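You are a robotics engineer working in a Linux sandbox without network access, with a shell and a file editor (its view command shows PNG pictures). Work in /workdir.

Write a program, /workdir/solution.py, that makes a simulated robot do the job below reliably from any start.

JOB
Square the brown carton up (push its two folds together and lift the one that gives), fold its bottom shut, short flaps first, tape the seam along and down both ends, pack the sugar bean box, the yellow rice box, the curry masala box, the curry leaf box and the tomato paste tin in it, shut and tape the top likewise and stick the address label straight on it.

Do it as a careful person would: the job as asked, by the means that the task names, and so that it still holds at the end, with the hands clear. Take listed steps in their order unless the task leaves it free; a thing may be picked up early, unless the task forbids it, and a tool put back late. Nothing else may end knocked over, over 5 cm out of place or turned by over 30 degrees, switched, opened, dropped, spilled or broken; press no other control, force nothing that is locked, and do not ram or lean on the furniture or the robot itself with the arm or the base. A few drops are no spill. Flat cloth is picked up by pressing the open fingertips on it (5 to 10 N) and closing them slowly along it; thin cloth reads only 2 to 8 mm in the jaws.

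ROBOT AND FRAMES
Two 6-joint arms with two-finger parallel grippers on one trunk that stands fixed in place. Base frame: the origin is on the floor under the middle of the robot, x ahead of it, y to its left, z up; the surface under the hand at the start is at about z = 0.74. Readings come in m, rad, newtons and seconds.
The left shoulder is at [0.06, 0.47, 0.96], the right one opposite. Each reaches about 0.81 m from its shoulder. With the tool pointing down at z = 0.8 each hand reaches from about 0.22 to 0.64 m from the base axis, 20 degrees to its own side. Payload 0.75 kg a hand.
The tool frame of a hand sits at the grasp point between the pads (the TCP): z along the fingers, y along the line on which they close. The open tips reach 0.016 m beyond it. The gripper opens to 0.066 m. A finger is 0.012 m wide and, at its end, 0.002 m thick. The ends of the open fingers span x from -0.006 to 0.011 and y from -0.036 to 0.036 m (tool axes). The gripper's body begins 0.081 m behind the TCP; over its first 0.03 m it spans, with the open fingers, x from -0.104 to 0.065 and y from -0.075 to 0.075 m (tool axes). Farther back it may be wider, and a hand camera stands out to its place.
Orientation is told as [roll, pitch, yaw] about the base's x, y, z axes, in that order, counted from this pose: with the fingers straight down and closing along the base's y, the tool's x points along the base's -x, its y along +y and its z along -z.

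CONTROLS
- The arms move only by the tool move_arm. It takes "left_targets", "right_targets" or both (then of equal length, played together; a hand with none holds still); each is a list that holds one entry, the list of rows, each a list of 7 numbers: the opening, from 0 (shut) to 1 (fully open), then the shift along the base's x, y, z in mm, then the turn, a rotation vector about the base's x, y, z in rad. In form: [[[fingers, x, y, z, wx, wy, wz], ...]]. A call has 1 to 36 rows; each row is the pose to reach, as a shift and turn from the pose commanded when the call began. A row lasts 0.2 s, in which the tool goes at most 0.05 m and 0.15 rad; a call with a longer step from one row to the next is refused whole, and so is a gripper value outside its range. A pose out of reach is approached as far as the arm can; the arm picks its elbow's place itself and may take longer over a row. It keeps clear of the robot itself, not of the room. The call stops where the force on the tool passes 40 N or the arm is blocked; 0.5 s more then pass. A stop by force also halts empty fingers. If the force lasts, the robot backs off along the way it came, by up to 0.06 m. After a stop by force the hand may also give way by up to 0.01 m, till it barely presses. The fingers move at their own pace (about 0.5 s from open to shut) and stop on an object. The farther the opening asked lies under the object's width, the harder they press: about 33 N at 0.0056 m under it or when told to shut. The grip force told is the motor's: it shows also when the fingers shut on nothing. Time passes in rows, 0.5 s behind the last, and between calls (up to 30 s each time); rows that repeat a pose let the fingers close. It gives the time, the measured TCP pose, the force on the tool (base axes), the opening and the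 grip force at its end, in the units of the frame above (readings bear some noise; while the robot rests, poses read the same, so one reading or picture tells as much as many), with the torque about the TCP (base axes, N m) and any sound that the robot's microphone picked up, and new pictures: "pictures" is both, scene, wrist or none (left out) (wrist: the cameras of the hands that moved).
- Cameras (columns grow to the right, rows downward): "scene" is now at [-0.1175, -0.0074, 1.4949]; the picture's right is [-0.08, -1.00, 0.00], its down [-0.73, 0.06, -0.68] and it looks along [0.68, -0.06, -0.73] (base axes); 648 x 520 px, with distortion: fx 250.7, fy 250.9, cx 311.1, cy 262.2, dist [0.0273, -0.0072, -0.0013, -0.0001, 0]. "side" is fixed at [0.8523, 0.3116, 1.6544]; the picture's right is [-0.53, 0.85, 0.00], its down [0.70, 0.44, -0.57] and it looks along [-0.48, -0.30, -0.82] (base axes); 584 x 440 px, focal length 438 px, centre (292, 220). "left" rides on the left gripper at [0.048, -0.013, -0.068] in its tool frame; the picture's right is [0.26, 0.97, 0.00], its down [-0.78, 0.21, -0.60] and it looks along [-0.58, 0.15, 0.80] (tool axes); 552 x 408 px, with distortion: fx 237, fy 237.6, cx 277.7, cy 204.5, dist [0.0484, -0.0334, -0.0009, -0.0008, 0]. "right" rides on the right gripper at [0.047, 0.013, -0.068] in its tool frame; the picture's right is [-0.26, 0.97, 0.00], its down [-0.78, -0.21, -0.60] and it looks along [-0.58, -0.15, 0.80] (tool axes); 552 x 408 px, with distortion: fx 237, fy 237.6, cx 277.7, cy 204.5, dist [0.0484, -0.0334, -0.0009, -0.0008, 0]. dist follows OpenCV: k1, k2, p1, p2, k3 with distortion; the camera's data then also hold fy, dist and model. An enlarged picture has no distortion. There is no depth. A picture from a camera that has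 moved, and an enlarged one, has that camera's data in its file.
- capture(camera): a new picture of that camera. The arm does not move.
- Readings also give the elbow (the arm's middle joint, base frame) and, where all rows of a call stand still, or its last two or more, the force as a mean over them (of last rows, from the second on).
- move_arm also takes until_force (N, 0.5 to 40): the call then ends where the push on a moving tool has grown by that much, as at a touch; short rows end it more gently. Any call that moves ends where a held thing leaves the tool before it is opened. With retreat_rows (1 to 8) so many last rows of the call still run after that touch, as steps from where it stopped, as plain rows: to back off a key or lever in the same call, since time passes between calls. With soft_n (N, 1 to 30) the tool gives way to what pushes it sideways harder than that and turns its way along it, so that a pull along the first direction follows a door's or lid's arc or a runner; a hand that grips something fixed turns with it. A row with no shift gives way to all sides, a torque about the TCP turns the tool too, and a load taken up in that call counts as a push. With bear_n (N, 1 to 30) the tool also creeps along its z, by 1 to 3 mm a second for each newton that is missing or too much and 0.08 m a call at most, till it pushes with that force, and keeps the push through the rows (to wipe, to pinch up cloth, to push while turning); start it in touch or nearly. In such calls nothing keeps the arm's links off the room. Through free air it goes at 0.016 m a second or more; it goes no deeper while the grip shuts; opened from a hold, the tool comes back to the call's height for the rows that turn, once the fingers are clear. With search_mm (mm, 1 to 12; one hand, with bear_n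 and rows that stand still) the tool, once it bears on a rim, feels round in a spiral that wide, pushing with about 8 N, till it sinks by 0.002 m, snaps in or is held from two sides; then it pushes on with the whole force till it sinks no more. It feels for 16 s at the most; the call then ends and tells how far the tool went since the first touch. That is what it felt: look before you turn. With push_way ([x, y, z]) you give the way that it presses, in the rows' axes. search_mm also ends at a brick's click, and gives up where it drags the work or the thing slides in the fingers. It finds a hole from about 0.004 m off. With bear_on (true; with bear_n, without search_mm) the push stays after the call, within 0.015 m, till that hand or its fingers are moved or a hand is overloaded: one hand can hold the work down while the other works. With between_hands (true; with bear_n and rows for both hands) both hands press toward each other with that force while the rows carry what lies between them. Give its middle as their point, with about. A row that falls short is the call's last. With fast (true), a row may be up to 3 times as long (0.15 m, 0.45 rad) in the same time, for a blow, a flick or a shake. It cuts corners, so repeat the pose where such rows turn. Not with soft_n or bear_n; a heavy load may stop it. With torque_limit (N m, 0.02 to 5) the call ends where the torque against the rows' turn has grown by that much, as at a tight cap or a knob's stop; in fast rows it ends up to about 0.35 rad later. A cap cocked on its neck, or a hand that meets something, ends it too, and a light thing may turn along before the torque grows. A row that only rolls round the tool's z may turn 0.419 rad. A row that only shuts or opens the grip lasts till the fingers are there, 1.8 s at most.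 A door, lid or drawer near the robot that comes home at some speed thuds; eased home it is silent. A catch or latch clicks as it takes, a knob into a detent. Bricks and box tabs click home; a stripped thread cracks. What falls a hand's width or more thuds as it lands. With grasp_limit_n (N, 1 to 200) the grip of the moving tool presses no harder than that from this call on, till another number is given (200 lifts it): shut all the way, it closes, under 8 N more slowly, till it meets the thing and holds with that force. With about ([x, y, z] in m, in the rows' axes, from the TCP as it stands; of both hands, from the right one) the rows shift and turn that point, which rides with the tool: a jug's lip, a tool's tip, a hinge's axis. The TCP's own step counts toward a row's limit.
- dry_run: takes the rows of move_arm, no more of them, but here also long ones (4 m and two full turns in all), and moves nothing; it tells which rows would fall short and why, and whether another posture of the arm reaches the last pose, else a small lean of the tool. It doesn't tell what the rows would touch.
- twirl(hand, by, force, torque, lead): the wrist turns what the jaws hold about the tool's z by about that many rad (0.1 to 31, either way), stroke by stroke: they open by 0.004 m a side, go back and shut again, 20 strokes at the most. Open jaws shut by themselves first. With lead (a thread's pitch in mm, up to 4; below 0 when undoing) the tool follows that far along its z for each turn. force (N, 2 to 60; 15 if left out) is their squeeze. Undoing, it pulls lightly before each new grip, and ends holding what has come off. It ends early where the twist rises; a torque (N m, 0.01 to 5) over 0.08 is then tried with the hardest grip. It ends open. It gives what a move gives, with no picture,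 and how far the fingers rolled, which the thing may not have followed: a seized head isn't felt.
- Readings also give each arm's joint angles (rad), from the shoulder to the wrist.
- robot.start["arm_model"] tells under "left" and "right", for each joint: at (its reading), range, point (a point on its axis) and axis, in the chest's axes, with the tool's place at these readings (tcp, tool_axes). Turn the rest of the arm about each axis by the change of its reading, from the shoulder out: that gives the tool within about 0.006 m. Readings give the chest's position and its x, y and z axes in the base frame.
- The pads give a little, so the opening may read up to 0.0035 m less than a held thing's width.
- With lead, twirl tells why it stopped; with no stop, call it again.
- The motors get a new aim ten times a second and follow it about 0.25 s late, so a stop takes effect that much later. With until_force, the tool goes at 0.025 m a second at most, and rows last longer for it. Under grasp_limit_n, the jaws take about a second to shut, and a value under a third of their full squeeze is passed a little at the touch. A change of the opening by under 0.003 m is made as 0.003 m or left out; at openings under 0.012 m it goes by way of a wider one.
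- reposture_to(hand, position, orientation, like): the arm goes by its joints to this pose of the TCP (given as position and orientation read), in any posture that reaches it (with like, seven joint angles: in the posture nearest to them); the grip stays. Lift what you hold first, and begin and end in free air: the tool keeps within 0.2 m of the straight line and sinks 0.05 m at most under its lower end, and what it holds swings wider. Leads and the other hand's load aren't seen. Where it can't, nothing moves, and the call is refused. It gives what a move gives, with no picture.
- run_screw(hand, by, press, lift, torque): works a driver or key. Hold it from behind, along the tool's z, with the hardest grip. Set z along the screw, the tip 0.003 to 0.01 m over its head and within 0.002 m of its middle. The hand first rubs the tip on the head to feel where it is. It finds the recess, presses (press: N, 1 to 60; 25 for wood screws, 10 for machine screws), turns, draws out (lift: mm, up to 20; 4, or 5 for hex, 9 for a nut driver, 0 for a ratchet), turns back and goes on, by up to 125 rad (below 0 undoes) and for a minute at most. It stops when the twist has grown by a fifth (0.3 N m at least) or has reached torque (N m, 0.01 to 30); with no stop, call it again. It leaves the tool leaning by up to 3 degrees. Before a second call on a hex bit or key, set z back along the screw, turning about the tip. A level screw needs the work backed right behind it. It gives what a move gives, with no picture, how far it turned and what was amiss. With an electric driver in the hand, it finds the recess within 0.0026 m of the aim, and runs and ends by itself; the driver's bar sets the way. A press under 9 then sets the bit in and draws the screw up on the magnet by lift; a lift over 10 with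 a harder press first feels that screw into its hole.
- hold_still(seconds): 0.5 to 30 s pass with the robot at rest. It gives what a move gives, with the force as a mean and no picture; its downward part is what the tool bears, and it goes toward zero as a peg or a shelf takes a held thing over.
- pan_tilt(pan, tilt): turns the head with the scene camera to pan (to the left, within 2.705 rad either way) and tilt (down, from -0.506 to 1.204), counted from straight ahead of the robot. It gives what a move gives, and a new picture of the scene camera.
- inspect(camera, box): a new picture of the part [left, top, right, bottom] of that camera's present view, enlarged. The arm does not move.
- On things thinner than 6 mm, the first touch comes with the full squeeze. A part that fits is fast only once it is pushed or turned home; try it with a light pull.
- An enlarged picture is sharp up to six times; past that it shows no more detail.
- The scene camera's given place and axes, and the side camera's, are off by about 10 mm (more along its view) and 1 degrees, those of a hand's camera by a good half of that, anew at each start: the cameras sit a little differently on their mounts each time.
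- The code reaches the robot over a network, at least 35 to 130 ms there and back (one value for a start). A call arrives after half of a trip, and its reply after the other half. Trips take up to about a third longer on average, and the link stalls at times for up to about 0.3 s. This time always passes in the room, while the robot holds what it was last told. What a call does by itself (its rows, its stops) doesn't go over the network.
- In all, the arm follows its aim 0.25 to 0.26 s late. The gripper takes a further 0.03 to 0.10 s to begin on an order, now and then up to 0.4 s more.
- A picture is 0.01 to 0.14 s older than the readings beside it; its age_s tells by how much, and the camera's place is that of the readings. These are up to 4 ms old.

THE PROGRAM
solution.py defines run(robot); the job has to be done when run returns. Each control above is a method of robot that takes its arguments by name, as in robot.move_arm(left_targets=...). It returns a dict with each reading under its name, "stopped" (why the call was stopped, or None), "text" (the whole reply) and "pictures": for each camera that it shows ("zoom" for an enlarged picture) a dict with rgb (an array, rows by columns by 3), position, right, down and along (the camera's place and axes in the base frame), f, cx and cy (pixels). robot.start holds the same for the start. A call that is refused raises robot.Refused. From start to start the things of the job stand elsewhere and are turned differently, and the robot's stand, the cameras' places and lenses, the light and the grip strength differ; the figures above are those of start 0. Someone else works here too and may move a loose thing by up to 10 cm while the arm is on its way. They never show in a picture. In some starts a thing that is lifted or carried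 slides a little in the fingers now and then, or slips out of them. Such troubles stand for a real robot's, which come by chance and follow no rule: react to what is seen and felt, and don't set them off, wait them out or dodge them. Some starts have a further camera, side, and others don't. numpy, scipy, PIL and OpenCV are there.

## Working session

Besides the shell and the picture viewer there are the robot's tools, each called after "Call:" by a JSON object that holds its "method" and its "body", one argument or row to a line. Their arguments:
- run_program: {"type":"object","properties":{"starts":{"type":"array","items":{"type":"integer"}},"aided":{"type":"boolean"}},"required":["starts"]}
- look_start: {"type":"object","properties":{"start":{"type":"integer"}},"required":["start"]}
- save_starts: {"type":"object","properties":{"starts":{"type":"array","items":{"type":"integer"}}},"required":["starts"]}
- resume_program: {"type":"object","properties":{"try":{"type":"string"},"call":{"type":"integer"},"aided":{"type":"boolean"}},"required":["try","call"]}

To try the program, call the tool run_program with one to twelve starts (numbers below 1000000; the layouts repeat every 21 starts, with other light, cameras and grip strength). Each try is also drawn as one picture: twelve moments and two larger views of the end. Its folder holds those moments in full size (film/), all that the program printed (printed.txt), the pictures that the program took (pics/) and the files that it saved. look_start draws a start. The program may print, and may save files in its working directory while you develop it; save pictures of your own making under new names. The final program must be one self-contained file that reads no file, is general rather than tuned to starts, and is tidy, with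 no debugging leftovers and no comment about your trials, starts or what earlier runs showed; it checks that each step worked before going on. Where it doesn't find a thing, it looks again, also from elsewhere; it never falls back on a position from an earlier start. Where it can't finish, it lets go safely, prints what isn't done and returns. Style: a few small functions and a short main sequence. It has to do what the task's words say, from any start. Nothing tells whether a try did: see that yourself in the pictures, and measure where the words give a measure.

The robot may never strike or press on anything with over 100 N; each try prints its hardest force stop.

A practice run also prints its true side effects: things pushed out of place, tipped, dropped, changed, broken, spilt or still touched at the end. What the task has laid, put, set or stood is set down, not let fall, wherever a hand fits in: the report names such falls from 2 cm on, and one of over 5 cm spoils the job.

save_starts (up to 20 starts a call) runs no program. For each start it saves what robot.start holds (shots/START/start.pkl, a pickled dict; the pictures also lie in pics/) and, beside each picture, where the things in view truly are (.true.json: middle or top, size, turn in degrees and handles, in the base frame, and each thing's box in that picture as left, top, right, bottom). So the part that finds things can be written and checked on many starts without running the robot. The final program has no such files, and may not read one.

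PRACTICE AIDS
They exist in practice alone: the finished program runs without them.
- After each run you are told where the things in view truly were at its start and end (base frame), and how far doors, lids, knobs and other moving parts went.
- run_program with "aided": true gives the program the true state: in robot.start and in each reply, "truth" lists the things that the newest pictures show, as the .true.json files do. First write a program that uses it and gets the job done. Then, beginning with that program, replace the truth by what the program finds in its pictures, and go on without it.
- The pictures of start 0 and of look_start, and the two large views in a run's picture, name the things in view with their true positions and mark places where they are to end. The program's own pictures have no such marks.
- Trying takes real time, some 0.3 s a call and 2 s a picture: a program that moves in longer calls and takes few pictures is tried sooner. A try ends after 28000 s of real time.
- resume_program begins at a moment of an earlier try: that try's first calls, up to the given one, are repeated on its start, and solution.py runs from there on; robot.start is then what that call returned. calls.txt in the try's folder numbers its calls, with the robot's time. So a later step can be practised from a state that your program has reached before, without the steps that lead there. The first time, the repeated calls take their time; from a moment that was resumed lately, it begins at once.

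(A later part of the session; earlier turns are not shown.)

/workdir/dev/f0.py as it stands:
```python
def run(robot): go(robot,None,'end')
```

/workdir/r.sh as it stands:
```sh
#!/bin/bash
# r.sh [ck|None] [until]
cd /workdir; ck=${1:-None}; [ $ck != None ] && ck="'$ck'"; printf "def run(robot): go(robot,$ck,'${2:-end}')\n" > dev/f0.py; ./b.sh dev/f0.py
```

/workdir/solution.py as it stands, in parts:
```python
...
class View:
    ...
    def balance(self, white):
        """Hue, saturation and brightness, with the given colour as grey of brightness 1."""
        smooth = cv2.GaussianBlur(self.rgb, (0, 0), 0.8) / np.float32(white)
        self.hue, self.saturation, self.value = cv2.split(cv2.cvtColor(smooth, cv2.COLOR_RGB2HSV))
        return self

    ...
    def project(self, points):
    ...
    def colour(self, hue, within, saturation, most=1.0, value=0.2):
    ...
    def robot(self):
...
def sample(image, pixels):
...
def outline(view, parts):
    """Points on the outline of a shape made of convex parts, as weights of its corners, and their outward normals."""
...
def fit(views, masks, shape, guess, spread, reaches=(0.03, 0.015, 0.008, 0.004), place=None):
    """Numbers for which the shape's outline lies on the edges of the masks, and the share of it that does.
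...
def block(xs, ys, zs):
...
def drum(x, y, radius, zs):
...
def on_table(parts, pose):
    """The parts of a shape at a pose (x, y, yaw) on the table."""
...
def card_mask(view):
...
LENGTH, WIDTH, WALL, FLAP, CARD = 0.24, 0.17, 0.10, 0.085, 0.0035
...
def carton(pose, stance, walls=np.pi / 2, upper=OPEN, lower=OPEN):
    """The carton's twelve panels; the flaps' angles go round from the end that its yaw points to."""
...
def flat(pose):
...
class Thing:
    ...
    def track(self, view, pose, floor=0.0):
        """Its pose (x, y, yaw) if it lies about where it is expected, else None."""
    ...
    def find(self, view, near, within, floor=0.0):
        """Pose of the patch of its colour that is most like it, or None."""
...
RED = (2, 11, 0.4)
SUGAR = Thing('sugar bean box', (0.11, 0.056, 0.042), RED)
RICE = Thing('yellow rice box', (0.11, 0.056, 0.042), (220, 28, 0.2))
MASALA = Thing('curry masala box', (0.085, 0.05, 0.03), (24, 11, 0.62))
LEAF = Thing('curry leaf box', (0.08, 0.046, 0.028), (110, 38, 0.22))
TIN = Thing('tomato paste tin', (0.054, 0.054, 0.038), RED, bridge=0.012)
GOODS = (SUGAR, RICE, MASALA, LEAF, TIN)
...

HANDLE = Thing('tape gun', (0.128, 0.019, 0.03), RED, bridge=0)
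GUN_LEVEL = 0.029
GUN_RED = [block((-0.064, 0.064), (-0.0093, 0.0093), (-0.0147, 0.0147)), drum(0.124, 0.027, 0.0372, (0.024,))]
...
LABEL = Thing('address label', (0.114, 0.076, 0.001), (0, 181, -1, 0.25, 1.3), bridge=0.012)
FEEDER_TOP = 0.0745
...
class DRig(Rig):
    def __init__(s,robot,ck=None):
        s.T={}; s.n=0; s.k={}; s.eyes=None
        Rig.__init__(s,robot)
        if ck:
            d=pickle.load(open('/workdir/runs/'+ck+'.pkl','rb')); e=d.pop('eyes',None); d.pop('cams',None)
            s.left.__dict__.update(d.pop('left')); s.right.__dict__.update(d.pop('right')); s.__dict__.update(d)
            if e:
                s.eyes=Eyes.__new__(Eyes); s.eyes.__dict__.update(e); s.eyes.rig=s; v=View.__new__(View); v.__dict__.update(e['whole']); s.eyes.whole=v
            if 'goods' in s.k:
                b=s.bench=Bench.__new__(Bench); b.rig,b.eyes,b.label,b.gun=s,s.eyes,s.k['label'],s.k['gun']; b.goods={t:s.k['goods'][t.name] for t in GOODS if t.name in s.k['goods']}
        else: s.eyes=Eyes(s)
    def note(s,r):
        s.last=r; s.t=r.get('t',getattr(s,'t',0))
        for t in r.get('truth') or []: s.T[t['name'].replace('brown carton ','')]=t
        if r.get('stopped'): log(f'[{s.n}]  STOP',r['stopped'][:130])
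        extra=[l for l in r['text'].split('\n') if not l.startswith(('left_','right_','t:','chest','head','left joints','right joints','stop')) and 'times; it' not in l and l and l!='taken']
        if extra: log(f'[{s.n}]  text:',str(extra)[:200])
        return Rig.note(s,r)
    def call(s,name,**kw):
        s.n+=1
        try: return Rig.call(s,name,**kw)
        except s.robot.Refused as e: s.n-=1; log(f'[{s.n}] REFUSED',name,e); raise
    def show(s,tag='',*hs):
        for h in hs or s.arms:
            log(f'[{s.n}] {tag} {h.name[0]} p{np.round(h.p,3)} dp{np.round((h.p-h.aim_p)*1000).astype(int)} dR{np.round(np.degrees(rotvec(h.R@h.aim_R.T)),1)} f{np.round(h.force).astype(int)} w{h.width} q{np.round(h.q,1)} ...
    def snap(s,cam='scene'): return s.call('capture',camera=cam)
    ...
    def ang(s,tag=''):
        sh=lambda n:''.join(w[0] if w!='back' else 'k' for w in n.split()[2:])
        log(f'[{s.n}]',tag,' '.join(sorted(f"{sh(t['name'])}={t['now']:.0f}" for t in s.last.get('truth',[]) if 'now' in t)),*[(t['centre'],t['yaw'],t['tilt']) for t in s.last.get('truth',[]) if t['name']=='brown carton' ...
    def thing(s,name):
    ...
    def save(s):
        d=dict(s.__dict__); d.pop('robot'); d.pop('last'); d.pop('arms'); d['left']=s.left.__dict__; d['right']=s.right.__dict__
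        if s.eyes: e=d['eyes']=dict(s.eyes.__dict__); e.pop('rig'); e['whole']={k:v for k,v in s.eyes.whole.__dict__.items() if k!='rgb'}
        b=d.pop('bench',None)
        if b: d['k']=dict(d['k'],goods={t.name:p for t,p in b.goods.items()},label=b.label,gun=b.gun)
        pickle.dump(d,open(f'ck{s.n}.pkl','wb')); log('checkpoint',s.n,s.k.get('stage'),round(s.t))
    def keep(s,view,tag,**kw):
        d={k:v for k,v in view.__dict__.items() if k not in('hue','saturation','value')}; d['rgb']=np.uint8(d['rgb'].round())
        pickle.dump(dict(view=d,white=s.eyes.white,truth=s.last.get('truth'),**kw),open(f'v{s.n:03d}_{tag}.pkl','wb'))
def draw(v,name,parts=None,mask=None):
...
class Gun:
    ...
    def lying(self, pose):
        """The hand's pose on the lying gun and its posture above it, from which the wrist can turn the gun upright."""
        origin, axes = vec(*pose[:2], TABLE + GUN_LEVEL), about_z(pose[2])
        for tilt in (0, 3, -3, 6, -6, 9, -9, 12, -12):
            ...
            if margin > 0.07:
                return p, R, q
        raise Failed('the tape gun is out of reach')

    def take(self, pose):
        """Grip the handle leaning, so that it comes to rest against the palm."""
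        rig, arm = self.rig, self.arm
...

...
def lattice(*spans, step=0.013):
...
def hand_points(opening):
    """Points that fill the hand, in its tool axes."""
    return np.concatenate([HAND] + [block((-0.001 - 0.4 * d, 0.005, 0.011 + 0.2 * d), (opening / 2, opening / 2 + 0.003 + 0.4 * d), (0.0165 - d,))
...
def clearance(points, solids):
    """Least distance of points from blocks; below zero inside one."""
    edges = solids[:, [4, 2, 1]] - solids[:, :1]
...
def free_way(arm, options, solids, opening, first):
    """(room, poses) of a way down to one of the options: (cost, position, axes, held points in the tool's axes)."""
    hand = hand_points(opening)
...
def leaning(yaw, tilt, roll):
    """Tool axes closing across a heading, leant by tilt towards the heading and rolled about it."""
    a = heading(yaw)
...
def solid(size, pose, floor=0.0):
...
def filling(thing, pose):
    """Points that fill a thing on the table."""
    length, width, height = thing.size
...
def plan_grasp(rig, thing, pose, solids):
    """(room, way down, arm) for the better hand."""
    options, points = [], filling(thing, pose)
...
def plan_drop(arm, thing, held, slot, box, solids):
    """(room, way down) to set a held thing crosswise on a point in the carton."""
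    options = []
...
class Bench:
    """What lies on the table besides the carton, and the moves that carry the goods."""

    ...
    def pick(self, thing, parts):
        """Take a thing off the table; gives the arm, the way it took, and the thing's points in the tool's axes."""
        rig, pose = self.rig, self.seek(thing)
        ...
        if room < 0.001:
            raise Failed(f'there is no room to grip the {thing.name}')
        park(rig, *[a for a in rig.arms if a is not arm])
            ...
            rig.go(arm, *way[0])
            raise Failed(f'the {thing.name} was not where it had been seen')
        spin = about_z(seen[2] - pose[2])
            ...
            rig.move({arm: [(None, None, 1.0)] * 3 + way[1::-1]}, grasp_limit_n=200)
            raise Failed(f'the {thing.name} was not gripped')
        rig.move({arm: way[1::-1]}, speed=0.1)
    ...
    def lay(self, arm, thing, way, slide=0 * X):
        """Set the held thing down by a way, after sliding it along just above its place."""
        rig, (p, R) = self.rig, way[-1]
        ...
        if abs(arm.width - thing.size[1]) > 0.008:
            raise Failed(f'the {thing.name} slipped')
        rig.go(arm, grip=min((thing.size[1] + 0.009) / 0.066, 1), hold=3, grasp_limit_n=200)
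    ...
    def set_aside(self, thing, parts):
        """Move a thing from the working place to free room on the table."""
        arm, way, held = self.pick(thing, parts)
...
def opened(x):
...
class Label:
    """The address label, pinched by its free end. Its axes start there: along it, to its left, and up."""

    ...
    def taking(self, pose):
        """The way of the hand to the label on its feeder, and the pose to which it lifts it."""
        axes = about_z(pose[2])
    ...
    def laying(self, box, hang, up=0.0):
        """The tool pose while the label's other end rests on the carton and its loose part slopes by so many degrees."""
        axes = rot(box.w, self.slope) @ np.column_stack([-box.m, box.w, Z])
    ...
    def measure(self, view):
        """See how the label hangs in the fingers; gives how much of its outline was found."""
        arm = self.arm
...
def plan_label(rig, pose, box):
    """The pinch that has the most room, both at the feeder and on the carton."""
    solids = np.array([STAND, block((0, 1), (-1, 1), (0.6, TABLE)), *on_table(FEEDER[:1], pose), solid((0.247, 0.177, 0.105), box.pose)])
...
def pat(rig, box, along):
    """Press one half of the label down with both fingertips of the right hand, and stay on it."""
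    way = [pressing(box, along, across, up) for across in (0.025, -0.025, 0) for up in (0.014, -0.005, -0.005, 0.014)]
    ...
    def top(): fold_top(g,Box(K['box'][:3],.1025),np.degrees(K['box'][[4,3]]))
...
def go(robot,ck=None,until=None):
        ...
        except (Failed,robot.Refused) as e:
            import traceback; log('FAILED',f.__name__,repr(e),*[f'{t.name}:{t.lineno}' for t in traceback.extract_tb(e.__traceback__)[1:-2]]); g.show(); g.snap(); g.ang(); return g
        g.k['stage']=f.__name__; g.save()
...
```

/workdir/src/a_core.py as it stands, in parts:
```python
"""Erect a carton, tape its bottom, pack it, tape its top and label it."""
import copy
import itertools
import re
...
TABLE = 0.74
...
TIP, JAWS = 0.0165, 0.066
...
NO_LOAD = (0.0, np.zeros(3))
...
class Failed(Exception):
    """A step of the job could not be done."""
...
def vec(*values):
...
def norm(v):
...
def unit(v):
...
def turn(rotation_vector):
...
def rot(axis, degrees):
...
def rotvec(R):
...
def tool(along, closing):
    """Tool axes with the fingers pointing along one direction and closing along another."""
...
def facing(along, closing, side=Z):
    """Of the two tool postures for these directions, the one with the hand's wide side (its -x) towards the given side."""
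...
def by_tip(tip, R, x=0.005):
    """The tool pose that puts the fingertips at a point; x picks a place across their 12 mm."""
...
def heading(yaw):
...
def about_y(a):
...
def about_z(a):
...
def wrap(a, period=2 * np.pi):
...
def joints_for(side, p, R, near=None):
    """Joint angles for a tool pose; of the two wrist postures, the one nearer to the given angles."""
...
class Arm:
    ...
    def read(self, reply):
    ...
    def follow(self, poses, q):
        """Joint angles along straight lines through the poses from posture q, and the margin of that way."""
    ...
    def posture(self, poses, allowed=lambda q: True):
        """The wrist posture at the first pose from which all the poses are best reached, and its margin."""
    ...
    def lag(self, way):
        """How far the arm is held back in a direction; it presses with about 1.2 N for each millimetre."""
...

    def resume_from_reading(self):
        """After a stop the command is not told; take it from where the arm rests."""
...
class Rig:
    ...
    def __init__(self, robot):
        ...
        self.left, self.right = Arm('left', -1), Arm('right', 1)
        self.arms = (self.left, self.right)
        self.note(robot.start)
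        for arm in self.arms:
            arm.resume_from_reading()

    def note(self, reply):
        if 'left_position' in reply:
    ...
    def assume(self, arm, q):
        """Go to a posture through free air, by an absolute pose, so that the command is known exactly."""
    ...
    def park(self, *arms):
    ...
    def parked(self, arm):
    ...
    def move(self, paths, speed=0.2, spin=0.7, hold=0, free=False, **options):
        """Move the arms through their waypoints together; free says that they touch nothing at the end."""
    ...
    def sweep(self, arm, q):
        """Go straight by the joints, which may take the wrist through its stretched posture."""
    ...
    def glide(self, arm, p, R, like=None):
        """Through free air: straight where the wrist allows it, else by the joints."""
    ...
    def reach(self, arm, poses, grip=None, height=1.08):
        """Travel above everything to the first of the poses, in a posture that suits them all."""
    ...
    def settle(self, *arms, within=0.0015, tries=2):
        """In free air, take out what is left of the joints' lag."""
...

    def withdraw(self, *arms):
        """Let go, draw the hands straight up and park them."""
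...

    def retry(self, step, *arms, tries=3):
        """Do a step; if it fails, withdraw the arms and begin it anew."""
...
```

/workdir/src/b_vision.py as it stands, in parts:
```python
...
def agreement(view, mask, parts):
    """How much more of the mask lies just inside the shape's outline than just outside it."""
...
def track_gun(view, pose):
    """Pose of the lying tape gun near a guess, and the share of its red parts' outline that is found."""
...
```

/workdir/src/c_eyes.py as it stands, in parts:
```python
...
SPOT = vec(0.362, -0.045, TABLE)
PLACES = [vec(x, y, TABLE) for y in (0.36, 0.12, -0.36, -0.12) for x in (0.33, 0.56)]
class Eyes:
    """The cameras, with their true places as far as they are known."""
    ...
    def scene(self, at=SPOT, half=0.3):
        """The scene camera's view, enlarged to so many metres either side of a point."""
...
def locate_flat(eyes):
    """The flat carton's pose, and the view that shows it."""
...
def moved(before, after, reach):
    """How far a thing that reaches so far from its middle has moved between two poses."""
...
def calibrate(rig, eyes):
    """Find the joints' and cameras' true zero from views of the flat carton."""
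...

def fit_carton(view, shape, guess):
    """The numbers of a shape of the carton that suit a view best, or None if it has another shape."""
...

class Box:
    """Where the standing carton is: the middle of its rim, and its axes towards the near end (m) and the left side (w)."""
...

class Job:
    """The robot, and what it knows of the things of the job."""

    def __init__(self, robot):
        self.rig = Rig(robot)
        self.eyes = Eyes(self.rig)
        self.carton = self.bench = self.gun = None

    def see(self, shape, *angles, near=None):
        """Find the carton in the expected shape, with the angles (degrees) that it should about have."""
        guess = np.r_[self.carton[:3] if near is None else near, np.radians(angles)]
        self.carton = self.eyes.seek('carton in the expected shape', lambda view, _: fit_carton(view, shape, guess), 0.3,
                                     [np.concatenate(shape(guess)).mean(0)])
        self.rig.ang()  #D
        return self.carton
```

```bash
cd /workdir && python3 - <<'E'
import re
p='src/a_core.py'; s=open(p).read()
s=s.replace('import copy\nimport itertools','import contextlib\nimport copy\nimport itertools')
s=s.replace('''        self.arms = (self.left, self.right)
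        self.note(robot.start)''','''        self.arms = (self.left, self.right)
        self.sounds = ''
        self.note(robot.start)''')
s=s.replace('''            for arm in self.arms:
                arm.read(reply)
        return reply''','''            for arm in self.arms:
                arm.read(reply)
        self.sounds += ' '.join(re.findall(r'heard: .*', reply['text']))
        return reply''')
a=s.index('    def withdraw(self'); b=s.index('    def retry(self')
s=s[:a]+'''    def pinch(self, ways, thickness):
        """Bring the open fingers along their ways, shut them, and check that they hold something so thick."""
        self.move(ways, speed=0.06, free=True)
        self.settle(*ways)
        self.move({arm: [(None, None, 0)] for arm in ways}, hold=4)
        self.show('pinch', *ways)  #D
        if not all(arm.holds(thickness) for arm in ways):
            raise Failed('the fingers missed what they were to grip')

    def withdraw(self, *arms):
        """Let go, draw the hands back and up, and park them."""
        arms = [arm for arm in arms or self.arms if not self.parked(arm)]
        for arm in arms:
            self.go(arm, grip=min(arm.width / JAWS + 0.3, 1), hold=2, grasp_limit_n=200)
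            arm.load = NO_LOAD
        for arm in arms:
            for way in (-0.05 * arm.aim_R[:, 2], 0.05 * Z, 0.05 * Z, 0.05 * Z):
                if arm.aim_p[2] < 1.07 and arm.follow([(arm.aim_p + way, arm.aim_R)], arm.aim_q)[1] > 0.03:
                    with contextlib.suppress(Failed):
                        self.shift(arm, way, speed=0.08)
        for arm in arms:
            self.park(arm)

'''+s[b:]
s=s.replace('''    def resume_from_reading(self):''','''    def holds(self, thickness):
        return self.grip == 0 and abs(self.width - thickness) < min(0.6 * thickness, 0.008)

    def resume_from_reading(self):''')
open(p,'w').write(s)

p='src/c_eyes.py'; s=open(p).read()
a=s.index('def fit_carton'); b=s.index('class Box')
s=s[:a]+'''def fit_carton(view, shape, guesses):
    """The numbers of a shape of the carton that suit a view best, or None if it has another shape."""
    mask, best = card_mask(view), (0.66, None)
    for dyaw, dx, dy in itertools.product((0, 0.4, -0.4), (0, 0.07, -0.07), (0, 0.07, -0.07)):
        for guess in guesses:
            shift, spread = vec([dx, dy, dyaw, 0, 0], [0.03, 0.03, 0.15, 0.3, 0.3])[:, :len(guess)]
            x = fit([view], [mask], shape, guess + shift, spread, (0.06, 0.03, 0.015, 0.008, 0.004))[0]
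            best = max(best, (agreement(view, mask, shape(x)), x), key=lambda b: b[0])
        if best[0] > 0.75:
            break
    dbg_fit(view, shape, x if best[1] is None else best[1], best[0], (dyaw, dx, dy))  #D
    return best[1]


'''+s[b:s.index('class Job')]+'''class Job:
    """The robot, and what it knows of the things of the job."""

    def __init__(self, robot):
        self.rig = Rig(robot)
        self.eyes = Eyes(self.rig)
        self.carton = self.bench = self.gun = None

    def see(self, shape, *angles, near=None):
        """Find the carton in a shape, trying each given set of its angles (degrees); gives the angles found."""
        near = self.carton[:3] if near is None else near
        guesses = [np.r_[near, np.radians(degrees)] for degrees in angles or [()]]
        self.carton = self.eyes.seek('carton in the expected shape', lambda view, _: fit_carton(view, shape, guesses), 0.3,
                                     [np.concatenate(shape(guesses[0])).mean(0)])
        self.rig.ang()  #D
        return np.degrees(self.carton[3:])
'''
open(p,'w').write(s)
E
cat > src/d_erect.py <<'E'


# ---------------------------------------------------------------- squaring up

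TWIST = 70
WORKING_YAW = np.radians(90 + TWIST)


def nail(arm, at, u, lean=16):
    """The pose that sets the edge of the shut fingertips against a fold of the lying carton."""
    n = np.cross(Z, u)
    return by_tip(at, facing(rot(n, arm.side * lean) @ -Z, n, arm.side * u), 0.011)


def nail_of(p, R):
    return p + R @ vec(0.011, 0, TIP)


def reach_folds(job):
    """Set the fingertips on the table beside the two folds of the flat carton."""
    rig = job.rig
    pose = job.carton = locate_flat(job.eyes)[0]
    u = heading(pose[2])

    def beside(arm, *places):
        return [nail(arm, on_table([vec(arm.side * (0.205 + out), -0.02, up)], pose)[0], u) for out, up in places]

    for arm in rig.arms:
        rig.reach(arm, beside(arm, (-0.03, 0.06), (0, 0)), 0, height=0.95)
    if moved(pose, locate_flat(job.eyes)[0], 0.2) > 0.005:
        raise Failed('the carton has been moved')
    rig.move({rig.left: beside(rig.left, (-0.03, 0.017), (0.024, 0.017), (0.009, 0.014)),
              rig.right: beside(rig.right, (0.009, 0.06), (0.009, 0.03), (0.009, 0.012))}, speed=0.06)
    rig.move({arm: beside(arm, (0.009, 0)) for arm in rig.arms}, speed=0.03)
    rig.show('down')  #D


def push_folds(rig, u, push, higher):
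    """Press the folds together, each just where its two layers meet: the left hand stands and the right one pushes."""
    left, right = rig.arms
    goal = {left: left.p + 0.0013 * Z + 0.005 * u, right: right.p + (0.0066 + higher) * Z}
    rig.move({arm: [(goal[arm] + 0.002 * Z,), (goal[arm],)] for arm in rig.arms}, speed=0.03)
    rig.settle(*rig.arms, within=0.0007)
    for _ in range(14):
        log(round(left.lag(u), 4), round(right.lag(-u), 4), [float(round(a.p[2] - goal[a][2], 4)) for a in rig.arms], left.force, right.force)  #D
        missing = push - right.lag(-u)
        if missing < 0.001:
            return
        rig.move({left: [(left.aim_p + goal[left] - left.p,)],
                  right: [(right.aim_p - min(missing + 0.001, 0.006) * u + (goal[right] - right.p) * Z,)]}, speed=0.03)
    raise Failed('the fingers slid over the folds')


def raise_fold(rig, u):
    """Lift the right fold and bend the walls past square, so that they spring back to it."""
    left, right = rig.arms
    stop, fold = nail_of(left.aim_p, left.aim_R), nail_of(right.p, right.R)
    back, push, span = left.lag(u), right.lag(-u), norm(left.p - right.p)

    def slope(degrees):
        return u * np.cos(np.radians(degrees)) + Z * np.sin(np.radians(degrees))

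    def pushing(d):
        slide = np.interp(d, (25, 85), (0, 0.05)) * u
        ease = np.interp(d, (15, 40), (0, 1)) * ((0.003 - back) * u + 0.001 * Z) + np.interp(d, (30, 85), (0, 0.02)) * slope(d)
        press = np.interp(d, (15, 40, 70, 85, 135), (push, 0.005, 0.006, 0.009, 0.008))
        corner = WIDTH * (slope(d) - slope(2)) - press * slope(np.interp(d, (0, 60, 85, 135), (0, 30, 75, 120)))
        return {left: nail(left, stop + slide + ease, u, np.interp(d, (15, 85), (16, 33))), right: nail(right, fold + slide + corner, u)}

    def bend(arms, angles, speed=0.06):
        rig.move({arm: [pushing(d)[arm] for d in angles] for arm in arms}, speed=speed, spin=0.4)

    bend(rig.arms, (6, 10, 15, 22), speed=0.02)
    rig.show(f'22: {span - norm(left.p - right.p):.4f}'); rig.snap(); rig.ang()  #D
    if not 0.003 < span - norm(left.p - right.p) < 0.014:
        bend(rig.arms, (12, 4))
        rig.move({arm: [(arm.aim_p + (push + 0.004) * arm.side * u,)] for arm in rig.arms}, speed=0.05)
        raise Failed('the carton did not open')
    bend(rig.arms, np.linspace(30, 87, 8))
    rig.show('87'); rig.snap(); rig.ang()  #D
    rig.shift(left, 0.08 * Z - 0.09 * u)
    rig.park(left)
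    bend([right], np.linspace(94, 135, 6))
    rig.show('135', right); rig.snap(); rig.ang()  #D
    rig.call('hold_still', seconds=12)
    bend([right], np.linspace(128, 100, 4))
    rig.shift(right, 0.06 * Z + 0.03 * u, speed=0.08)
    rig.park(right)


def square_up(job):
    pushes = iter(((0.018, 0), (0.021, 0.0015), (0.021, -0.0015), (0.021, 0), (0.023, 0.001)))

    def attempt():
        reach_folds(job)
        push_folds(job.rig, heading(job.carton[2]), *next(pushes))
        raise_fold(job.rig, heading(job.carton[2]))

    job.rig.retry(attempt, tries=5)
    if abs(job.see(tube, 90, near=job.carton - 0.04 * heading(job.carton[2]))[0] - 90) > 15:
        raise Failed('the carton did not stay square')


def let_go(rig, arm):
    """Open the fingers and draw them up off a flap."""
    rig.go(arm, grip=0.5, hold=2)
    rig.go(arm, arm.aim_p + 0.06 * Z, tool(-Z, arm.aim_R[:, 1]), speed=0.08)
    rig.park(arm)


def stand_up(job):
    """Pinch the short bottom flaps of the lying carton, stand it on its top flaps and turn it to the working place."""
    rig, (left, right) = job.rig, job.rig.arms
    job.see(tube, 90)
    centre, yaw = vec(*job.carton[:2], TABLE), job.carton[2]
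    u, n = heading(yaw), heading(yaw + np.pi / 2)
    stand = vec(np.clip(centre[0] - 0.07, 0.285, 0.345), SPOT[1] + 0.02, TABLE)

    def carried(arm, share, clear, twist=0):
        Q = rot(Z, (-90 - np.degrees(yaw)) * share + twist) @ rot(u, -90 * share)
        middle = centre + (stand - centre) * share + (SPOT - stand) * twist / TWIST
        up = clear + 0.136 * np.sin(share * np.pi / 2) + 0.0885 * np.cos(share * np.pi / 2)
        return middle + up * Z + Q @ (arm.side * u * (LENGTH + CARD) / 2 - 0.114 * n + height * Z), Q @ R

    for pitch, height in ((33, 0.035), (26, 0.035), (20, 0.03), (14, 0.025), (8, 0.02)):
        R = facing(rot(u, -pitch) @ n, u)
        steps = [(0, 0)] + [(share, 0.055 - 0.04 * share) for share in np.linspace(0, 1, 7)] + [(1, 0)]
        way = {arm: [(carried(arm, 0, 0)[0] - 0.06 * R[:, 2], R)] + [carried(arm, *step) for step in steps] for arm in rig.arms}
        twist = [carried(left, 1, 0, degrees) for degrees in np.linspace(0, TWIST, 10)]
        if min(left.posture(way[left] + twist)[1], right.posture(way[right])[1]) > 0.1:
            break
    log('pitch', pitch, round(left.posture(way[left] + twist)[1], 2), round(right.posture(way[right])[1], 2))  #D
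    rig.reach(left, way[left] + twist, 0.6)
    rig.reach(right, way[right], 0.6)
    rig.pinch({arm: way[arm][1:2] for arm in rig.arms}, CARD)
    rig.move({arm: way[arm][2:] for arm in rig.arms}, speed=0.1, spin=0.5)
    rig.show('stood')  #D
    let_go(rig, right)
    rig.move({left: twist}, speed=0.1, spin=0.5)
    let_go(rig, left)
    job.carton = vec(*SPOT[:2], WORKING_YAW)


# ---------------------------------------------------------------- folding

RIMS = {upturned: 0.186, closing: 0.1025}


class Flap:
    """A flap of the standing carton: a point of its hinge, the outward way, and the tool's axes for each of its angles."""

    def __init__(self, hinge, out, axes, rest=0):
        self.hinge, self.out, self.axes, self.rest = hinge, out, axes, rest

    def pose(self, degrees, off=0.005):
        c, s, r = *heading(np.radians(degrees))[:2], np.interp(degrees, (55, 100), (0.07, 0.045))
        return by_tip(self.hinge + r * (c * Z - s * self.out) + off * (c * self.out + s * Z), self.axes(degrees), 0)

    def arc(self, first, last, count):
        return [self.pose(degrees) for degrees in np.linspace(first, last, count)]


def fold(rig, flaps, angle, seconds=0):
    """Fold flaps in, each with the shut fingers of one hand, and hold them."""
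    ways = {arm: [flap.pose(flap.rest, 0.03)] + flap.arc(flap.rest, angle, 12) for arm, flap in flaps.items()}
    for arm, way in ways.items():
        rig.reach(arm, way, 0, height=flaps[arm].hinge[2] + 0.13)
    rig.move(ways, speed=0.08)
    rig.snap(); rig.ang('held'); rig.show('', *flaps)  #D
    if seconds:
        rig.call('hold_still', seconds=seconds)


def release(rig, flaps, angle):
    rig.move({arm: flap.arc(angle, 30, 6) + [(flap.pose(0)[0] + 0.04 * Z,)] for arm, flap in flaps.items()}, speed=0.1)


def far_flap(box, across=0.0):
    def axes(angle):
        lean = np.interp(angle, (0, 45, 90), (0.2, 0.33, 0.25)) * box.m - np.interp(angle, (0, 15, 45), (0.35, 0.3, 0)) * box.w
        return facing(-Z - lean, box.w, -box.m)

    return Flap(box.at(-LENGTH / 2, across, -0.004), -box.m, axes)


def long_flap(box, arm, along=0.0, rest=0):
    out = -arm.side * box.w
    return Flap(box.at(along) + WIDTH / 2 * out, out, lambda _: facing(-Z - 0.8 * out, box.m, out), rest)


def fold_short(job):
    """Bend both short bottom flaps far in, so that they spring back to level."""
    rig = job.rig
    job.see(upturned, (0, 0), (70, 0))
    box = Box(job.carton, RIMS[upturned])
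    near = Flap(box.at(LENGTH / 2, 0, -0.004), box.m,
                lambda angle: facing(-Z - np.interp(angle, (60, 130), (0.5, 0.1)) * box.m, box.w, box.m))
    flaps = {rig.left: near, rig.right: far_flap(box)}
    fold(rig, flaps, 162, 8)
    release(rig, flaps, 162)
    rig.park()
    if job.see(upturned, (95, 0), (45, 0))[0] < 75:
        raise Failed('the short flaps sprang back')


def hold_shut(rig, box):
    """Press both long flaps down near the near end, with one open finger of the left hand on each."""
    p, R = by_tip(box.at(0.08), facing(-Z - 0.3 * box.m, box.w, box.m), 0)
    rig.reach(rig.left, [(p + 0.08 * Z, R), (p, R)], 1.0, height=p[2] + 0.09)
    rig.go(rig.left, p - 0.014 * Z, speed=0.05)
    rig.show('hold', rig.left)  #D
    if not 0.008 < rig.left.lag(-Z) < 0.024:
        raise Failed('the long flaps did not come to lie flat')


def fold_long(job, shape):
    """Crease both long flaps down over the short ones, and hold them shut."""
    rig = job.rig
    job.see(shape, (95, 0), (95, 55))
    flaps = {arm: long_flap(Box(job.carton, RIMS[shape]), arm) for arm in rig.arms}
    fold(rig, flaps, 93, 8)
    release(rig, flaps, 93)
    rig.park()
    if job.see(shape, (95, 55), (95, 15))[1] < 35:
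        raise Failed('the long flaps sprang back')
    hold_shut(rig, Box(job.carton, RIMS[shape]))


def fold_top(job):
    """Shut the packed carton. The goods leave only the far flap room to be bent far in, so one hand always holds."""
    rig, (left, right) = job.rig, job.rig.arms
    splay = job.see(opened, (-35, -35))[::-1]
    box = Box(job.carton, RIMS[closing])
    far = far_flap(box, 0.015)
    near = Flap(box.at(LENGTH / 2, 0.028, -0.004), box.m,
                lambda angle: facing(-Z - np.interp(angle, (40, 90), (0.5, 0.2)) * box.m - 0.18 * box.w, box.m, -box.w))
    flaps = {arm: long_flap(box, arm, -0.02, rest) for arm, rest in zip(rig.arms, splay)}
    fold(rig, {left: near, right: far}, 95)
    rig.shift(left, -0.024 * Z, speed=0.04)
    rig.move({right: far.arc(105, 162, 6)}, speed=0.08)
    rig.snap(); rig.ang('far'); rig.show()  #D
    rig.call('hold_still', seconds=8)
    release(rig, {right: far}, 162)
    fold(rig, {right: flaps[right]}, 93)
    rig.shift(right, -0.014 * Z, speed=0.04)
    rig.snap(); rig.ang('right'); rig.show()  #D
    rig.shift(left, 0.12 * Z, speed=0.1)
    fold(rig, {left: flaps[left]}, 96, 8)
    release(rig, {left: flaps[left]}, 96)
    hold_shut(rig, box)
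    rig.snap(); rig.ang('shut')  #D
    rig.shift(right, 0.08 * Z - 0.06 * box.w, speed=0.1)
    rig.park(right)
E
cat > src/e_tape.py <<'E'


# ---------------------------------------------------------------- taping

ROLLER = vec(0.232, -0.036, 0.003)
GUN_WIDTH = 0.022
CARRY = vec(0.2, -0.45, 2.3, 0, 0.5, -2.6)
ON_FAR_WALL = ((-0.016, -0.048, 3), (0.012, -0.048, 3), (0.012, -0.012, 3), (0.012, -0.001, 5), (0.014, 0.002, 8),
               (0.03, -0.006, 10), (0.08, -0.006, 10))
ON_SEAM = ((0.16, -0.006, 15), (0.23, -0.006, 25))
ON_NEAR_WALL = ((0.255, -0.004, 25), (0.27, -0.004, 30), (0.272, -0.008, 45), (0.262, -0.02, 50), (0.246, -0.02, 50),
                (0.231, -0.022, 50), (0.231, -0.045, 50), (0.231, -0.068, 50))
CUTTING = ((0.231, -0.068, 44), (0.234, -0.068, 38), (0.238, -0.068, 32), (0.29, -0.055, 35), (0.31, 0.03, 50))


class Held:
    """A thing in a hand, with its origin and axes in the tool's."""

    def tool_pose(self, origin, axes):
        R = axes @ self.axes.T
        return origin - R @ self.origin, R


class Gun(Held):
    """The tape gun, for the right hand. Its axes: along the handle, towards the roll, and up as it lies."""

    def __init__(self, rig, eyes):
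        self.rig, self.eyes, self.arm = rig, eyes, rig.right
        self.pose = self.home = None
        self.seek()

    def seek(self):
        """Find the gun; its home is where someone else last put it."""
        pose = self.eyes.seek('tape gun', find_gun, 0.3, [vec(0.42, -0.36, TABLE)], PLACES)
        if self.home is None or moved(self.pose, pose, 0.05) > 0.025:
            self.home = pose + self.ahead(pose)
        self.pose = pose

    @staticmethod
    def ahead(pose):
        """A small step along the lying gun that keeps the wrist clear of the shoulder."""
        return np.clip(0.325 - pose[0], 0, 0.02) * heading(pose[2])

    def upright(self, box, along, up, lean):
        """The tool pose for a place of the roller, counted from the far end of the seam, and a lean of the handle."""
        axes = rot(box.w, -lean) @ np.column_stack([-Z, -box.m, -box.w])
        return self.tool_pose(box.at(along - 0.122, 0, up + 0.0025) - axes @ ROLLER, axes)

    def lying(self, pose):
        """The hand's pose on the lying gun, and a posture above it from which the wrist can turn the gun upright."""
        origin, axes = vec(*pose[:2], TABLE + GUN_LEVEL), about_z(pose[2])
        for tilt in (0, 3, -3, 6, -6, 9, -9, 12, -12):
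            p, R = self.tool_pose(origin, rot(axes[:, 0], tilt) @ axes)
            q, margin = self.arm.posture([(p + 0.05 * Z + self.ahead(pose), R), (p, R)], lambda q: q[3] + q[5] < 0)
            if margin > 0.07:
                return p, R, q
        raise Failed('the tape gun is out of reach')

    def take(self):
        """Grip the handle leaning, so that it comes to rest against the palm."""
        rig, arm = self.rig, self.arm
        self.seek()
        self.axes = tool(rot(Y, -44) @ -Z, -Y).T
        self.origin = self.axes @ vec(-0.04, 0, 0.006)
        p, R, q = self.lying(self.pose)
        rig.go(arm, grip=0.8)
        rig.assume(arm, CARRY)
        rig.assume(arm, q)
        rig.go(arm, p, R, speed=0.08, free=True)
        seen, support = track_gun(self.eyes.scene(vec(*self.pose[:2], TABLE) + 0.06 * heading(self.pose[2]), 0.2), self.pose)
        log('gun at hand', self.pose, seen, round(support, 2)); rig.thing('gun')  #D
        if support < 0.3 or moved(self.pose, seen, 0.05) > 0.015:
            raise Failed('the tape gun has been moved')
        rig.pinch({arm: [(p, R)]}, GUN_WIDTH)
        arm.load = (4.0, self.origin + self.axes @ vec(0.11, 0.005, 0))
        rig.shift(arm, 0.05 * Z + self.ahead(self.pose), speed=0.06)
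        rig.sweep(arm, CARRY)
        self.origin, self.axes = rot(Y, -5) @ self.origin, rot(Y, -5) @ self.axes
        if not arm.holds(GUN_WIDTH):
            raise Failed('the tape gun slipped')

    def measure(self):
        """See how the gun has settled in the fingers; gives how much of its outline was found."""
        arm = self.arm

        def held(x):
            return turn(x[3:]) @ self.origin + x[:3], turn(x[3:]) @ self.axes

        def shape(x):
            origin, axes = held(x)
            return [arm.p + (origin + part @ axes.T) @ arm.R.T for part in GUN_RED]

        view = self.eyes.scene(np.concatenate(shape(np.zeros(6))).mean(0), 0.2)
        x, support = fit([view], [view.colour(*RED, value=0.15)], shape, np.zeros(6), vec(0.004, 0.002, 0.004, 0.01, 0.1, 0.01),
                         (0.025, 0.012, 0.006, 0.004))
        dbg_gun(self, view, shape(x), held(x), x, support)  #D
        self.origin, self.axes = held(x)
        return support

    def put_back(self):
        rig, arm = self.rig, self.arm
        p, R, q = self.lying(self.home)
        rig.sweep(arm, CARRY)
        rig.sweep(arm, q)
        rig.go(arm, p + 0.012 * Z, speed=0.06, free=True)
        rig.settle(arm)
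        rig.go(arm, p - 0.003 * Z, speed=0.03)
        arm.load, self.pose = NO_LOAD, self.home
        rig.go(arm, p)
        rig.snap(); rig.thing('gun'); rig.show('down', arm)  #D
        rig.go(arm, grip=0.8, hold=2)
        rig.shift(arm, 0.06 * Z + self.ahead(self.home), speed=0.08)
        rig.park(arm)


def roll(gun, box, points):
    """Take the roller through points; gives the sounds heard on the way."""
    rig = gun.rig
    rig.sounds = ''
    for point in points:
        rig.move({gun.arm: [gun.upright(box, *point)]}, speed=0.04, spin=0.4, hold=1)
        dbg_roll(gun, box, point)  #D
    return rig.sounds


def start_tape(rig, box, gun):
    """Roll the tape up the far wall and onto the seam, while the left hand holds the flaps."""
    p, R = gun.upright(box, -0.04, -0.048, 3)
    rig.sweep(gun.arm, joints_for(gun.arm.side, vec(p[0] - 0.05, p[1] - 0.17, max(p[2] + 0.04, 1.08)), R))
    gun.measure()
    rig.go(gun.arm, *gun.upright(box, -0.04, -0.048, 3), speed=0.1, free=True)
    rig.settle(gun.arm)
    if gun.measure() < 0.3:
        raise Failed('the tape gun does not sit right in the hand')
    heard = roll(gun, box, ON_FAR_WALL)
    if 'rip' not in heard or 'snap' in heard:
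        raise Failed('the tape did not take hold')


def finish_tape(rig, box, gun):
    """Roll the tape along the seam and down the near wall and cut it; the left hand makes way and pins the carton."""
    left = rig.left
    pin, R = by_tip(box.at(-0.03, 0.058, 0.0025), facing(-Z - 0.4 * box.w - 0.1 * box.m, box.m, box.w), 0)
    rig.shift(left, 0.05 * Z, speed=0.06)
    rig.shift(left, 0.2 * box.w + 0.04 * Z)
    rig.glide(left, pin + 0.06 * Z + 0.17 * box.w + 0.08 * box.m, R)
    heard = roll(gun, box, ON_SEAM)
    rig.go(left, pin + 0.03 * Z, free=True)
    rig.go(left, pin - 0.016 * Z, speed=0.05)
    heard += roll(gun, box, ON_NEAR_WALL)
    roll(gun, box, CUTTING)
    if 'rip' not in heard or 'snap' in heard:
        raise Failed('the tape tore')


def leave_seam(rig, box, gun):
    """Lift both hands off the carton and bring the gun round to its side."""
    left, right = rig.arms
    roller = right.aim_p + right.aim_R @ (gun.origin + gun.axes @ ROLLER)
    rise = np.clip(box.top[2] + 0.09 - roller[2], 0, 0.09)
    rig.move({left: [(left.aim_p + 0.06 * Z,)], right: [(right.aim_p + rise * Z,)]}, speed=0.08)
    rig.park(left)
    rig.go(right, vec(0.36, -0.28, 1.17), gun.upright(box, 0, 0, 3)[1])


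def tape_shut(job, shape):
    """Tape the seam that faces up, and see that it holds the flaps."""
    rig, gun = job.rig, job.gun
    if rig.parked(rig.left):
        fold_long(job, shape)
    box = Box(job.carton, RIMS[shape])
    rig.retry(gun.take, rig.right)
    try:
        start_tape(rig, box, gun)
        finish_tape(rig, box, gun)
    finally:
        leave_seam(rig, box, gun)
        gun.put_back()
    flaps = job.see(shape, (90, 90), (90, 55))[1]
    dbg_tape(job, shape)  #D
    if flaps < 75:
        raise Failed('the tape does not hold the flaps')
E
cat > src/f_turn.py <<'E'


# ---------------------------------------------------------------- turning over

END_POSE = vec(0.405, -0.035, np.radians(170))
PACKING_POSE = vec(0.39, -0.034, WORKING_YAW)


def tip_on_end(job):
    """Hold the upturned carton between the fingertips by its long walls and roll it onto its far end."""
    rig = job.rig
    job.see(upturned, (90, 90))
    box, press = Box(job.carton, 0), 0.0

    def holding(arm, degrees, clear, gap=0.0):
        t, (x, y, yaw) = np.radians(degrees), box.pose + (END_POSE - box.pose) * degrees / 90
        Q = about_z(yaw - box.pose[2]) @ rot(box.w, degrees)
        middle = vec(x, y, TABLE + clear + 0.136 * np.cos(t) + 0.1235 * np.sin(t))
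        tip = middle + Q @ (0.03 * box.m + 0.015 * Z - arm.side * (WIDTH / 2 + CARD + gap - press) * box.w)
        return by_tip(tip, Q @ facing(arm.side * box.w, box.m))

    def carry(*steps, **options):
        """Move both hands; gives how hard they then squeeze."""
        rig.move({arm: [holding(arm, *step) for step in steps] for arm in rig.arms}, **options)
        log('squeeze', round(press, 4), [round(float(arm.lag(arm.side * box.w)), 4) for arm in rig.arms], rig.left.force, rig.right.force)  #D
        return np.mean([arm.lag(arm.side * box.w) for arm in rig.arms])

    steps = [(0, 0.01)] + [(degrees, 0.012) for degrees in range(10, 91, 10)] + [(90, 0)]
    for arm in rig.arms:
        rig.reach(arm, [holding(arm, *step) for step in [(0, 0.03, 0.03), (0, 0)] + steps], 1.0, height=1.02)
    carry((0, 0, 0.012), speed=0.05, free=True)
    rig.settle(*rig.arms)
    while (squeeze := carry((0, 0), speed=0.03)) < 0.008:
        press += min(0.0095 - squeeze, 0.006)
        if press > 0.025:
            raise Failed('the carton is not between the hands')
    for part in (steps[:4], steps[4:7], steps[7:]):
        press += np.clip(0.009 - carry(*part, speed=0.1, spin=0.5), -0.002, 0.003)
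        rig.snap(); rig.ang()  #D
    carry((90, 0, press + 0.025), (90, 0.1, press + 0.04), speed=0.08)
    rig.park()
    job.carton = END_POSE


def set_upright(job):
    """Pinch the long top flaps of the carton that stands on end, roll it onto its bottom and bend those flaps outwards."""
    rig = job.rig
    job.see(on_end)
    box = Box(job.carton, 0)

    def holding(arm, degrees, clear, splay):
        t, (x, y, yaw) = np.radians(degrees), box.pose + (PACKING_POSE - box.pose) * degrees / 90
        Q, out = about_z(yaw - box.pose[2]) @ rot(box.w, degrees), rot(Z, arm.side * splay)
        middle = vec(x, y, TABLE + clear + 0.1235 * np.cos(t) + 0.055 * np.sin(t))
        hinge = 0.0512 * box.m - arm.side * (WIDTH + CARD) / 2 * box.w + 0.028 * Z
        return middle + Q @ (hinge + out @ (0.063 * box.m)), Q @ out @ facing(-box.m - 0.22 * Z, box.w)

    def carry(steps, speed=0.08):
        rig.move({arm: [holding(arm, *step) for step in steps] for arm in rig.arms}, speed=speed, spin=0.5)
        rig.snap(); rig.ang(); rig.show()  #D

    rolling = [(degrees, 0.01, min(8 + degrees / 3, 28)) for degrees in range(0, 91, 15)] + [(90, 0, 28)]
    splaying = [(90, 0, splay) for splay in np.linspace(37, 65, 4)]
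    for arm in rig.arms:
        p, R = holding(arm, 0, 0, 0)
        rig.reach(arm, [(p - 0.05 * R[:, 2], R), (p, R)] + [holding(arm, *step) for step in rolling + splaying], 0.6)
    rig.pinch({arm: [holding(arm, 0, 0, 0)] for arm in rig.arms}, CARD)
    carry(rolling, speed=0.1)
    carry(splaying)
    rig.call('hold_still', seconds=8)
    carry([(90, 0, 50), (90, 0, 35)])
    rig.move({arm: [(None, None, 0.5)] * 3 + [(arm.aim_p - 0.06 * arm.aim_R[:, 2],)] for arm in rig.arms}, speed=0.08)
    rig.park()
    job.carton = PACKING_POSE
E
cat > src/g_pack.py <<'E'


# ---------------------------------------------------------------- packing

HAND = np.concatenate([lattice((-0.035, 0.035), (-0.075, 0.075), (-0.105, -0.07)),
                       lattice((-0.104, -0.04), (-0.022, 0.022), (-0.13, -0.081)),
                       lattice((0.035, 0.065), (-0.025, 0.025), (-0.1, -0.06)),
                       lattice((-0.035, 0.035), (-0.035, 0.035), (-0.22, -0.11), step=0.03)])
FEEDER = [block((-0.036, 0.085), (-0.06, 0.06), (0, 0.075)), block((-0.057, 0), (-0.038, 0.038), (0.073, 0.077))]
GUN = [block((-0.066, 0.245), (-0.05, 0.012), (0, 0.055)), block((0.069, 0.179), (0, 0.082), (0, 0.055))]
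STAND = block((-0.3, 0.17), (-0.7, 0.7), (0.6, 0.83))
WORKING_PLACE = solid((0.33, 0.25, 0.1), vec(0.354, -0.024, WORKING_YAW))
FLOOR = 0.0075
SLOTS = {SUGAR: (0.058, -0.005, 0, 0), RICE: (-0.012, -0.008, 0, 0.011), MASALA: (0.06, -0.003, 0.042, 0),
         LEAF: (-0.01, 0.026, 0.042, 0.014), TIN: (-0.012, -0.046, 0.042, 0.016)}


def hand_points(opening):
    """Points that fill the hand, in its tool axes."""
    fingers = [block((-0.001 - 0.4 * d, 0.005, 0.011 + 0.2 * d), (opening / 2, opening / 2 + 0.003 + 0.4 * d), (TIP - d,))
               for d in np.arange(0, 0.08, 0.007)]
    return np.concatenate([HAND] + [finger * [1, side, 1] for finger in fingers for side in (1, -1)])


def filling(thing, pose):
    """Points that fill a thing on the table."""
    length, width, height = thing.size
    if thing.round:
        return drum(*pose[:2], width / 2, TABLE + np.linspace(0, height, 4))
    return on_table([lattice((-length / 2, length / 2), (-width / 2, width / 2), (0, height))], pose)[0]


def clearance(points, solids):
    """Least distance of points from blocks; below zero inside one."""
    edges = solids[:, [4, 2, 1]] - solids[:, :1]
    size = np.linalg.norm(edges, axis=2)
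    out = np.abs((points - solids.mean(1)[:, None]) @ (edges / size[..., None]).transpose(0, 2, 1)) - size[:, None] / 2
    return (np.linalg.norm(np.maximum(out, 0), axis=2) + np.minimum(out.max(2), 0)).min()


def free_way(arm, options, solids, opening, first):
    """(room, poses) of a way down to one of the options: (cost, position, axes, held points in the tool's axes)."""
    hand = hand_points(opening)
    slopes = [0 * X] + [s * heading(a) for s in (0.15, 0.4) for a in np.arange(8) * np.pi / 4]

    def room_at(p, R, points):
        return clearance(p + points @ R.T, solids) if arm.margin(joints_for(arm.side, p, R)) > 0.07 else -1

    ranked = sorted(((min(room_at(p, R, hand), 0.01), cost, p, R, held) for cost, p, R, held in options), key=lambda o: o[1] - o[0])
    best = (-0.02, -1, None)
    for room, cost, p, R, held in ranked[:20]:
        start, points = p - first * R[:, 2], np.r_[hand, held]
        inward = np.cross(Z, vec(0.06, -0.47 * arm.side, 0) - p)
        for lean, slope in itertools.product((0, 12, 24), slopes):
            way, least = [], room
            for t in np.linspace(0, 1, 13)[1:]:
                if least - cost > best[0] + 0.0005:
                    way.append((start + t * (0.975 - start[2]) * (Z + slope), rot(inward, lean * t) @ R))
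                    least = min(least, room_at(*way[-1], points))
            if least - cost > best[0] + 0.0005:
                best = (least - cost, least, [way[-1], (start, R), (p, R)])
    return best[1:]


def leaning(yaw, tilt, roll):
    """Tool axes closing across a heading, leant by tilt towards the heading and rolled about it."""
    a = heading(yaw)
    return rot(a, roll) @ tool(-Z - np.tan(np.radians(tilt)) * a, np.cross(a, Z))


def plan_grasp(rig, thing, pose, solids):
    """(room, way down, arm) for the better hand."""
    options, points = [], filling(thing, pose)
    for yaw, tilt, roll, off in itertools.product(pose[2] + np.radians(range(0, 360, 30 if thing.round else 180)), (10, 2, 18, 26),
                                                  range(-24, 25, 6), (0,) if thing.round else (0, 0.012, -0.012)):
        level = max(0.45 * thing.size[2], 0.004 + 0.036 * np.sin(np.radians(abs(roll))))
        p, R = by_tip(vec(*pose[:2], TABLE + level) + off * heading(yaw), leaning(yaw, tilt, roll))
        options.append((0.0001 * abs(tilt - 10) + 0.00001 * roll ** 2 + 0.2 * abs(off), p, R, (points - p) @ R))
    return max(((*free_way(arm, options, solids, JAWS, 0.55 * thing.size[2] + 0.011), arm) for arm in rig.arms), key=lambda plan: plan[0])


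def plan_drop(arm, thing, held, slot, box, solids):
    """(room, way down) to set a held thing crosswise on a point in the carton."""
    options = []
    for way, tilt, roll, off in itertools.product((1, -1), (-4, 3, 10, 17), range(-20, 21, 4), (0, 0.005, -0.005, 0.01, -0.01)):
        R = leaning(box.pose[2] + way * np.pi / 2, tilt, roll)
        points = held @ R.T
        p = slot + off * box.w - vec(*points.mean(0)[:2], points[:, 2].min())
        options.append((0.3 * (np.ptp(points[:, 2]) - thing.size[2]) + 0.3 * abs(off), p, R, held))
    return free_way(arm, options, solids, min(thing.size[1] + 0.01, JAWS), 0)


class Bench:
    """What lies on the table besides the carton, and the moves that carry the goods."""

    def __init__(self, rig, eyes, gun):
        self.rig, self.eyes, self.gun = rig, eyes, gun
        self.goods, self.label = {}, vec(0.58, 0.28, 0)
        self.seek_label()
        for thing in GOODS:
            self.seek(thing)

    def seek_label(self):
        self.label = self.eyes.seek(LABEL.name, find_label, 0.25, [vec(*self.label[:2], TABLE + FEEDER_TOP)], PLACES)

    def seek(self, thing):
        last = [vec(*self.goods[thing][:2], TABLE)] if thing in self.goods else []
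        self.goods[thing] = self.eyes.seek(thing.name, lambda view, at: thing.find(view, at, 0.2), 0.2, last, PLACES)
        return self.goods[thing]

    def solids(self, parts, without):
        return np.array([*parts, STAND, *on_table(FEEDER, self.label), *on_table(GUN, self.gun.pose),
                         *(solid(thing.size, pose) for thing, pose in self.goods.items() if thing is not without)])

    def pick(self, thing, parts):
        """Take a thing off the table; gives the arm, the way it took, and the thing's points in the tool's axes."""
        rig, pose = self.rig, self.seek(thing)
        room, way, arm = plan_grasp(rig, thing, pose, self.solids(parts, thing))
        log(thing.name, pose, arm.name, round(room, 4))  #D
        if room < 0.001:
            raise Failed(f'there is no room to grip the {thing.name}')
        rig.go(arm, grip=1.0, grasp_limit_n=200)
        rig.sweep(arm, joints_for(arm.side, *way[0]))
        rig.go(arm, *way[1], speed=0.1, free=True)
        view = self.eyes.hand(arm)
        seen = thing.track(view, pose)
        rig.keep(view, 'hand', pose=pose, name=thing.name); log('  seen', seen, round(thing.dbg, 2)); rig.thing(thing.name)  #D
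        if seen is None or moved(pose, seen, 0.06) > 0.012:
            rig.go(arm, *way[0])
            raise Failed(f'the {thing.name} was not where it had been seen')
        spin = about_z(seen[2] - pose[2])
        way = [(vec(*seen[:2], 0) + spin @ (p - vec(*pose[:2], 0)), spin @ R) for p, R in way]
        rig.go(arm, *way[1], speed=0.05)
        rig.settle(arm)
        rig.go(arm, *way[2], speed=0.05)
        rig.show('down', arm)  #D
        if arm.lag(-Z) < 0.007:
            rig.go(arm, grip=0, hold=5, grasp_limit_n=12)
        held = (filling(thing, seen) - arm.p) @ arm.R
        if not arm.holds(thing.size[1]):
            rig.move({arm: [(None, None, 1.0)] * 3 + way[1::-1]}, grasp_limit_n=200)
            raise Failed(f'the {thing.name} was not gripped')
        rig.move({arm: way[1::-1]}, speed=0.1)
        dbg_held(rig, arm, thing, held)  #D
        return arm, way, held

    def lay(self, arm, thing, way, slide=0 * X):
        """Set the held thing down by a way, after sliding it along just above its place."""
        rig, (p, R) = self.rig, way[-1]
        rig.sweep(arm, joints_for(arm.side, *way[0]))
        dbg_held(rig, arm, thing)  #D
        if not arm.holds(thing.size[1]):
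            raise Failed(f'the {thing.name} slipped')
        rig.go(arm, p + 0.007 * Z, R, speed=0.08, free=True)
        rig.settle(arm)
        rig.move({arm: [(p + slide + 0.005 * Z,), (p + slide - 0.001 * Z,)]}, speed=0.03)
        rig.show('set', arm); dbg_held(rig, arm, thing)  #D
        if not arm.holds(thing.size[1]):
            raise Failed(f'the {thing.name} slipped')
        rig.go(arm, grip=min((thing.size[1] + 0.009) / JAWS, 1), hold=3, grasp_limit_n=200)
        rig.move({arm: [(p + slide + 0.03 * Z,), way[0]]}, speed=0.08)
        rig.park(arm)

    def set_aside(self, thing, parts):
        """Move a thing from the working place to free room on the table."""
        arm, way, held = self.pick(thing, parts)
        pose, (p, R), solids = self.goods[thing], way[-1], self.solids([*parts, WORKING_PLACE], thing)
        points = p + np.r_[hand_points(JAWS), held] @ R.T
        shifts = [vec(x - pose[0], -arm.side * y - pose[1], 0) for x in np.arange(0.32, 0.6, 0.02) for y in np.arange(0.2, 0.48, 0.02)]
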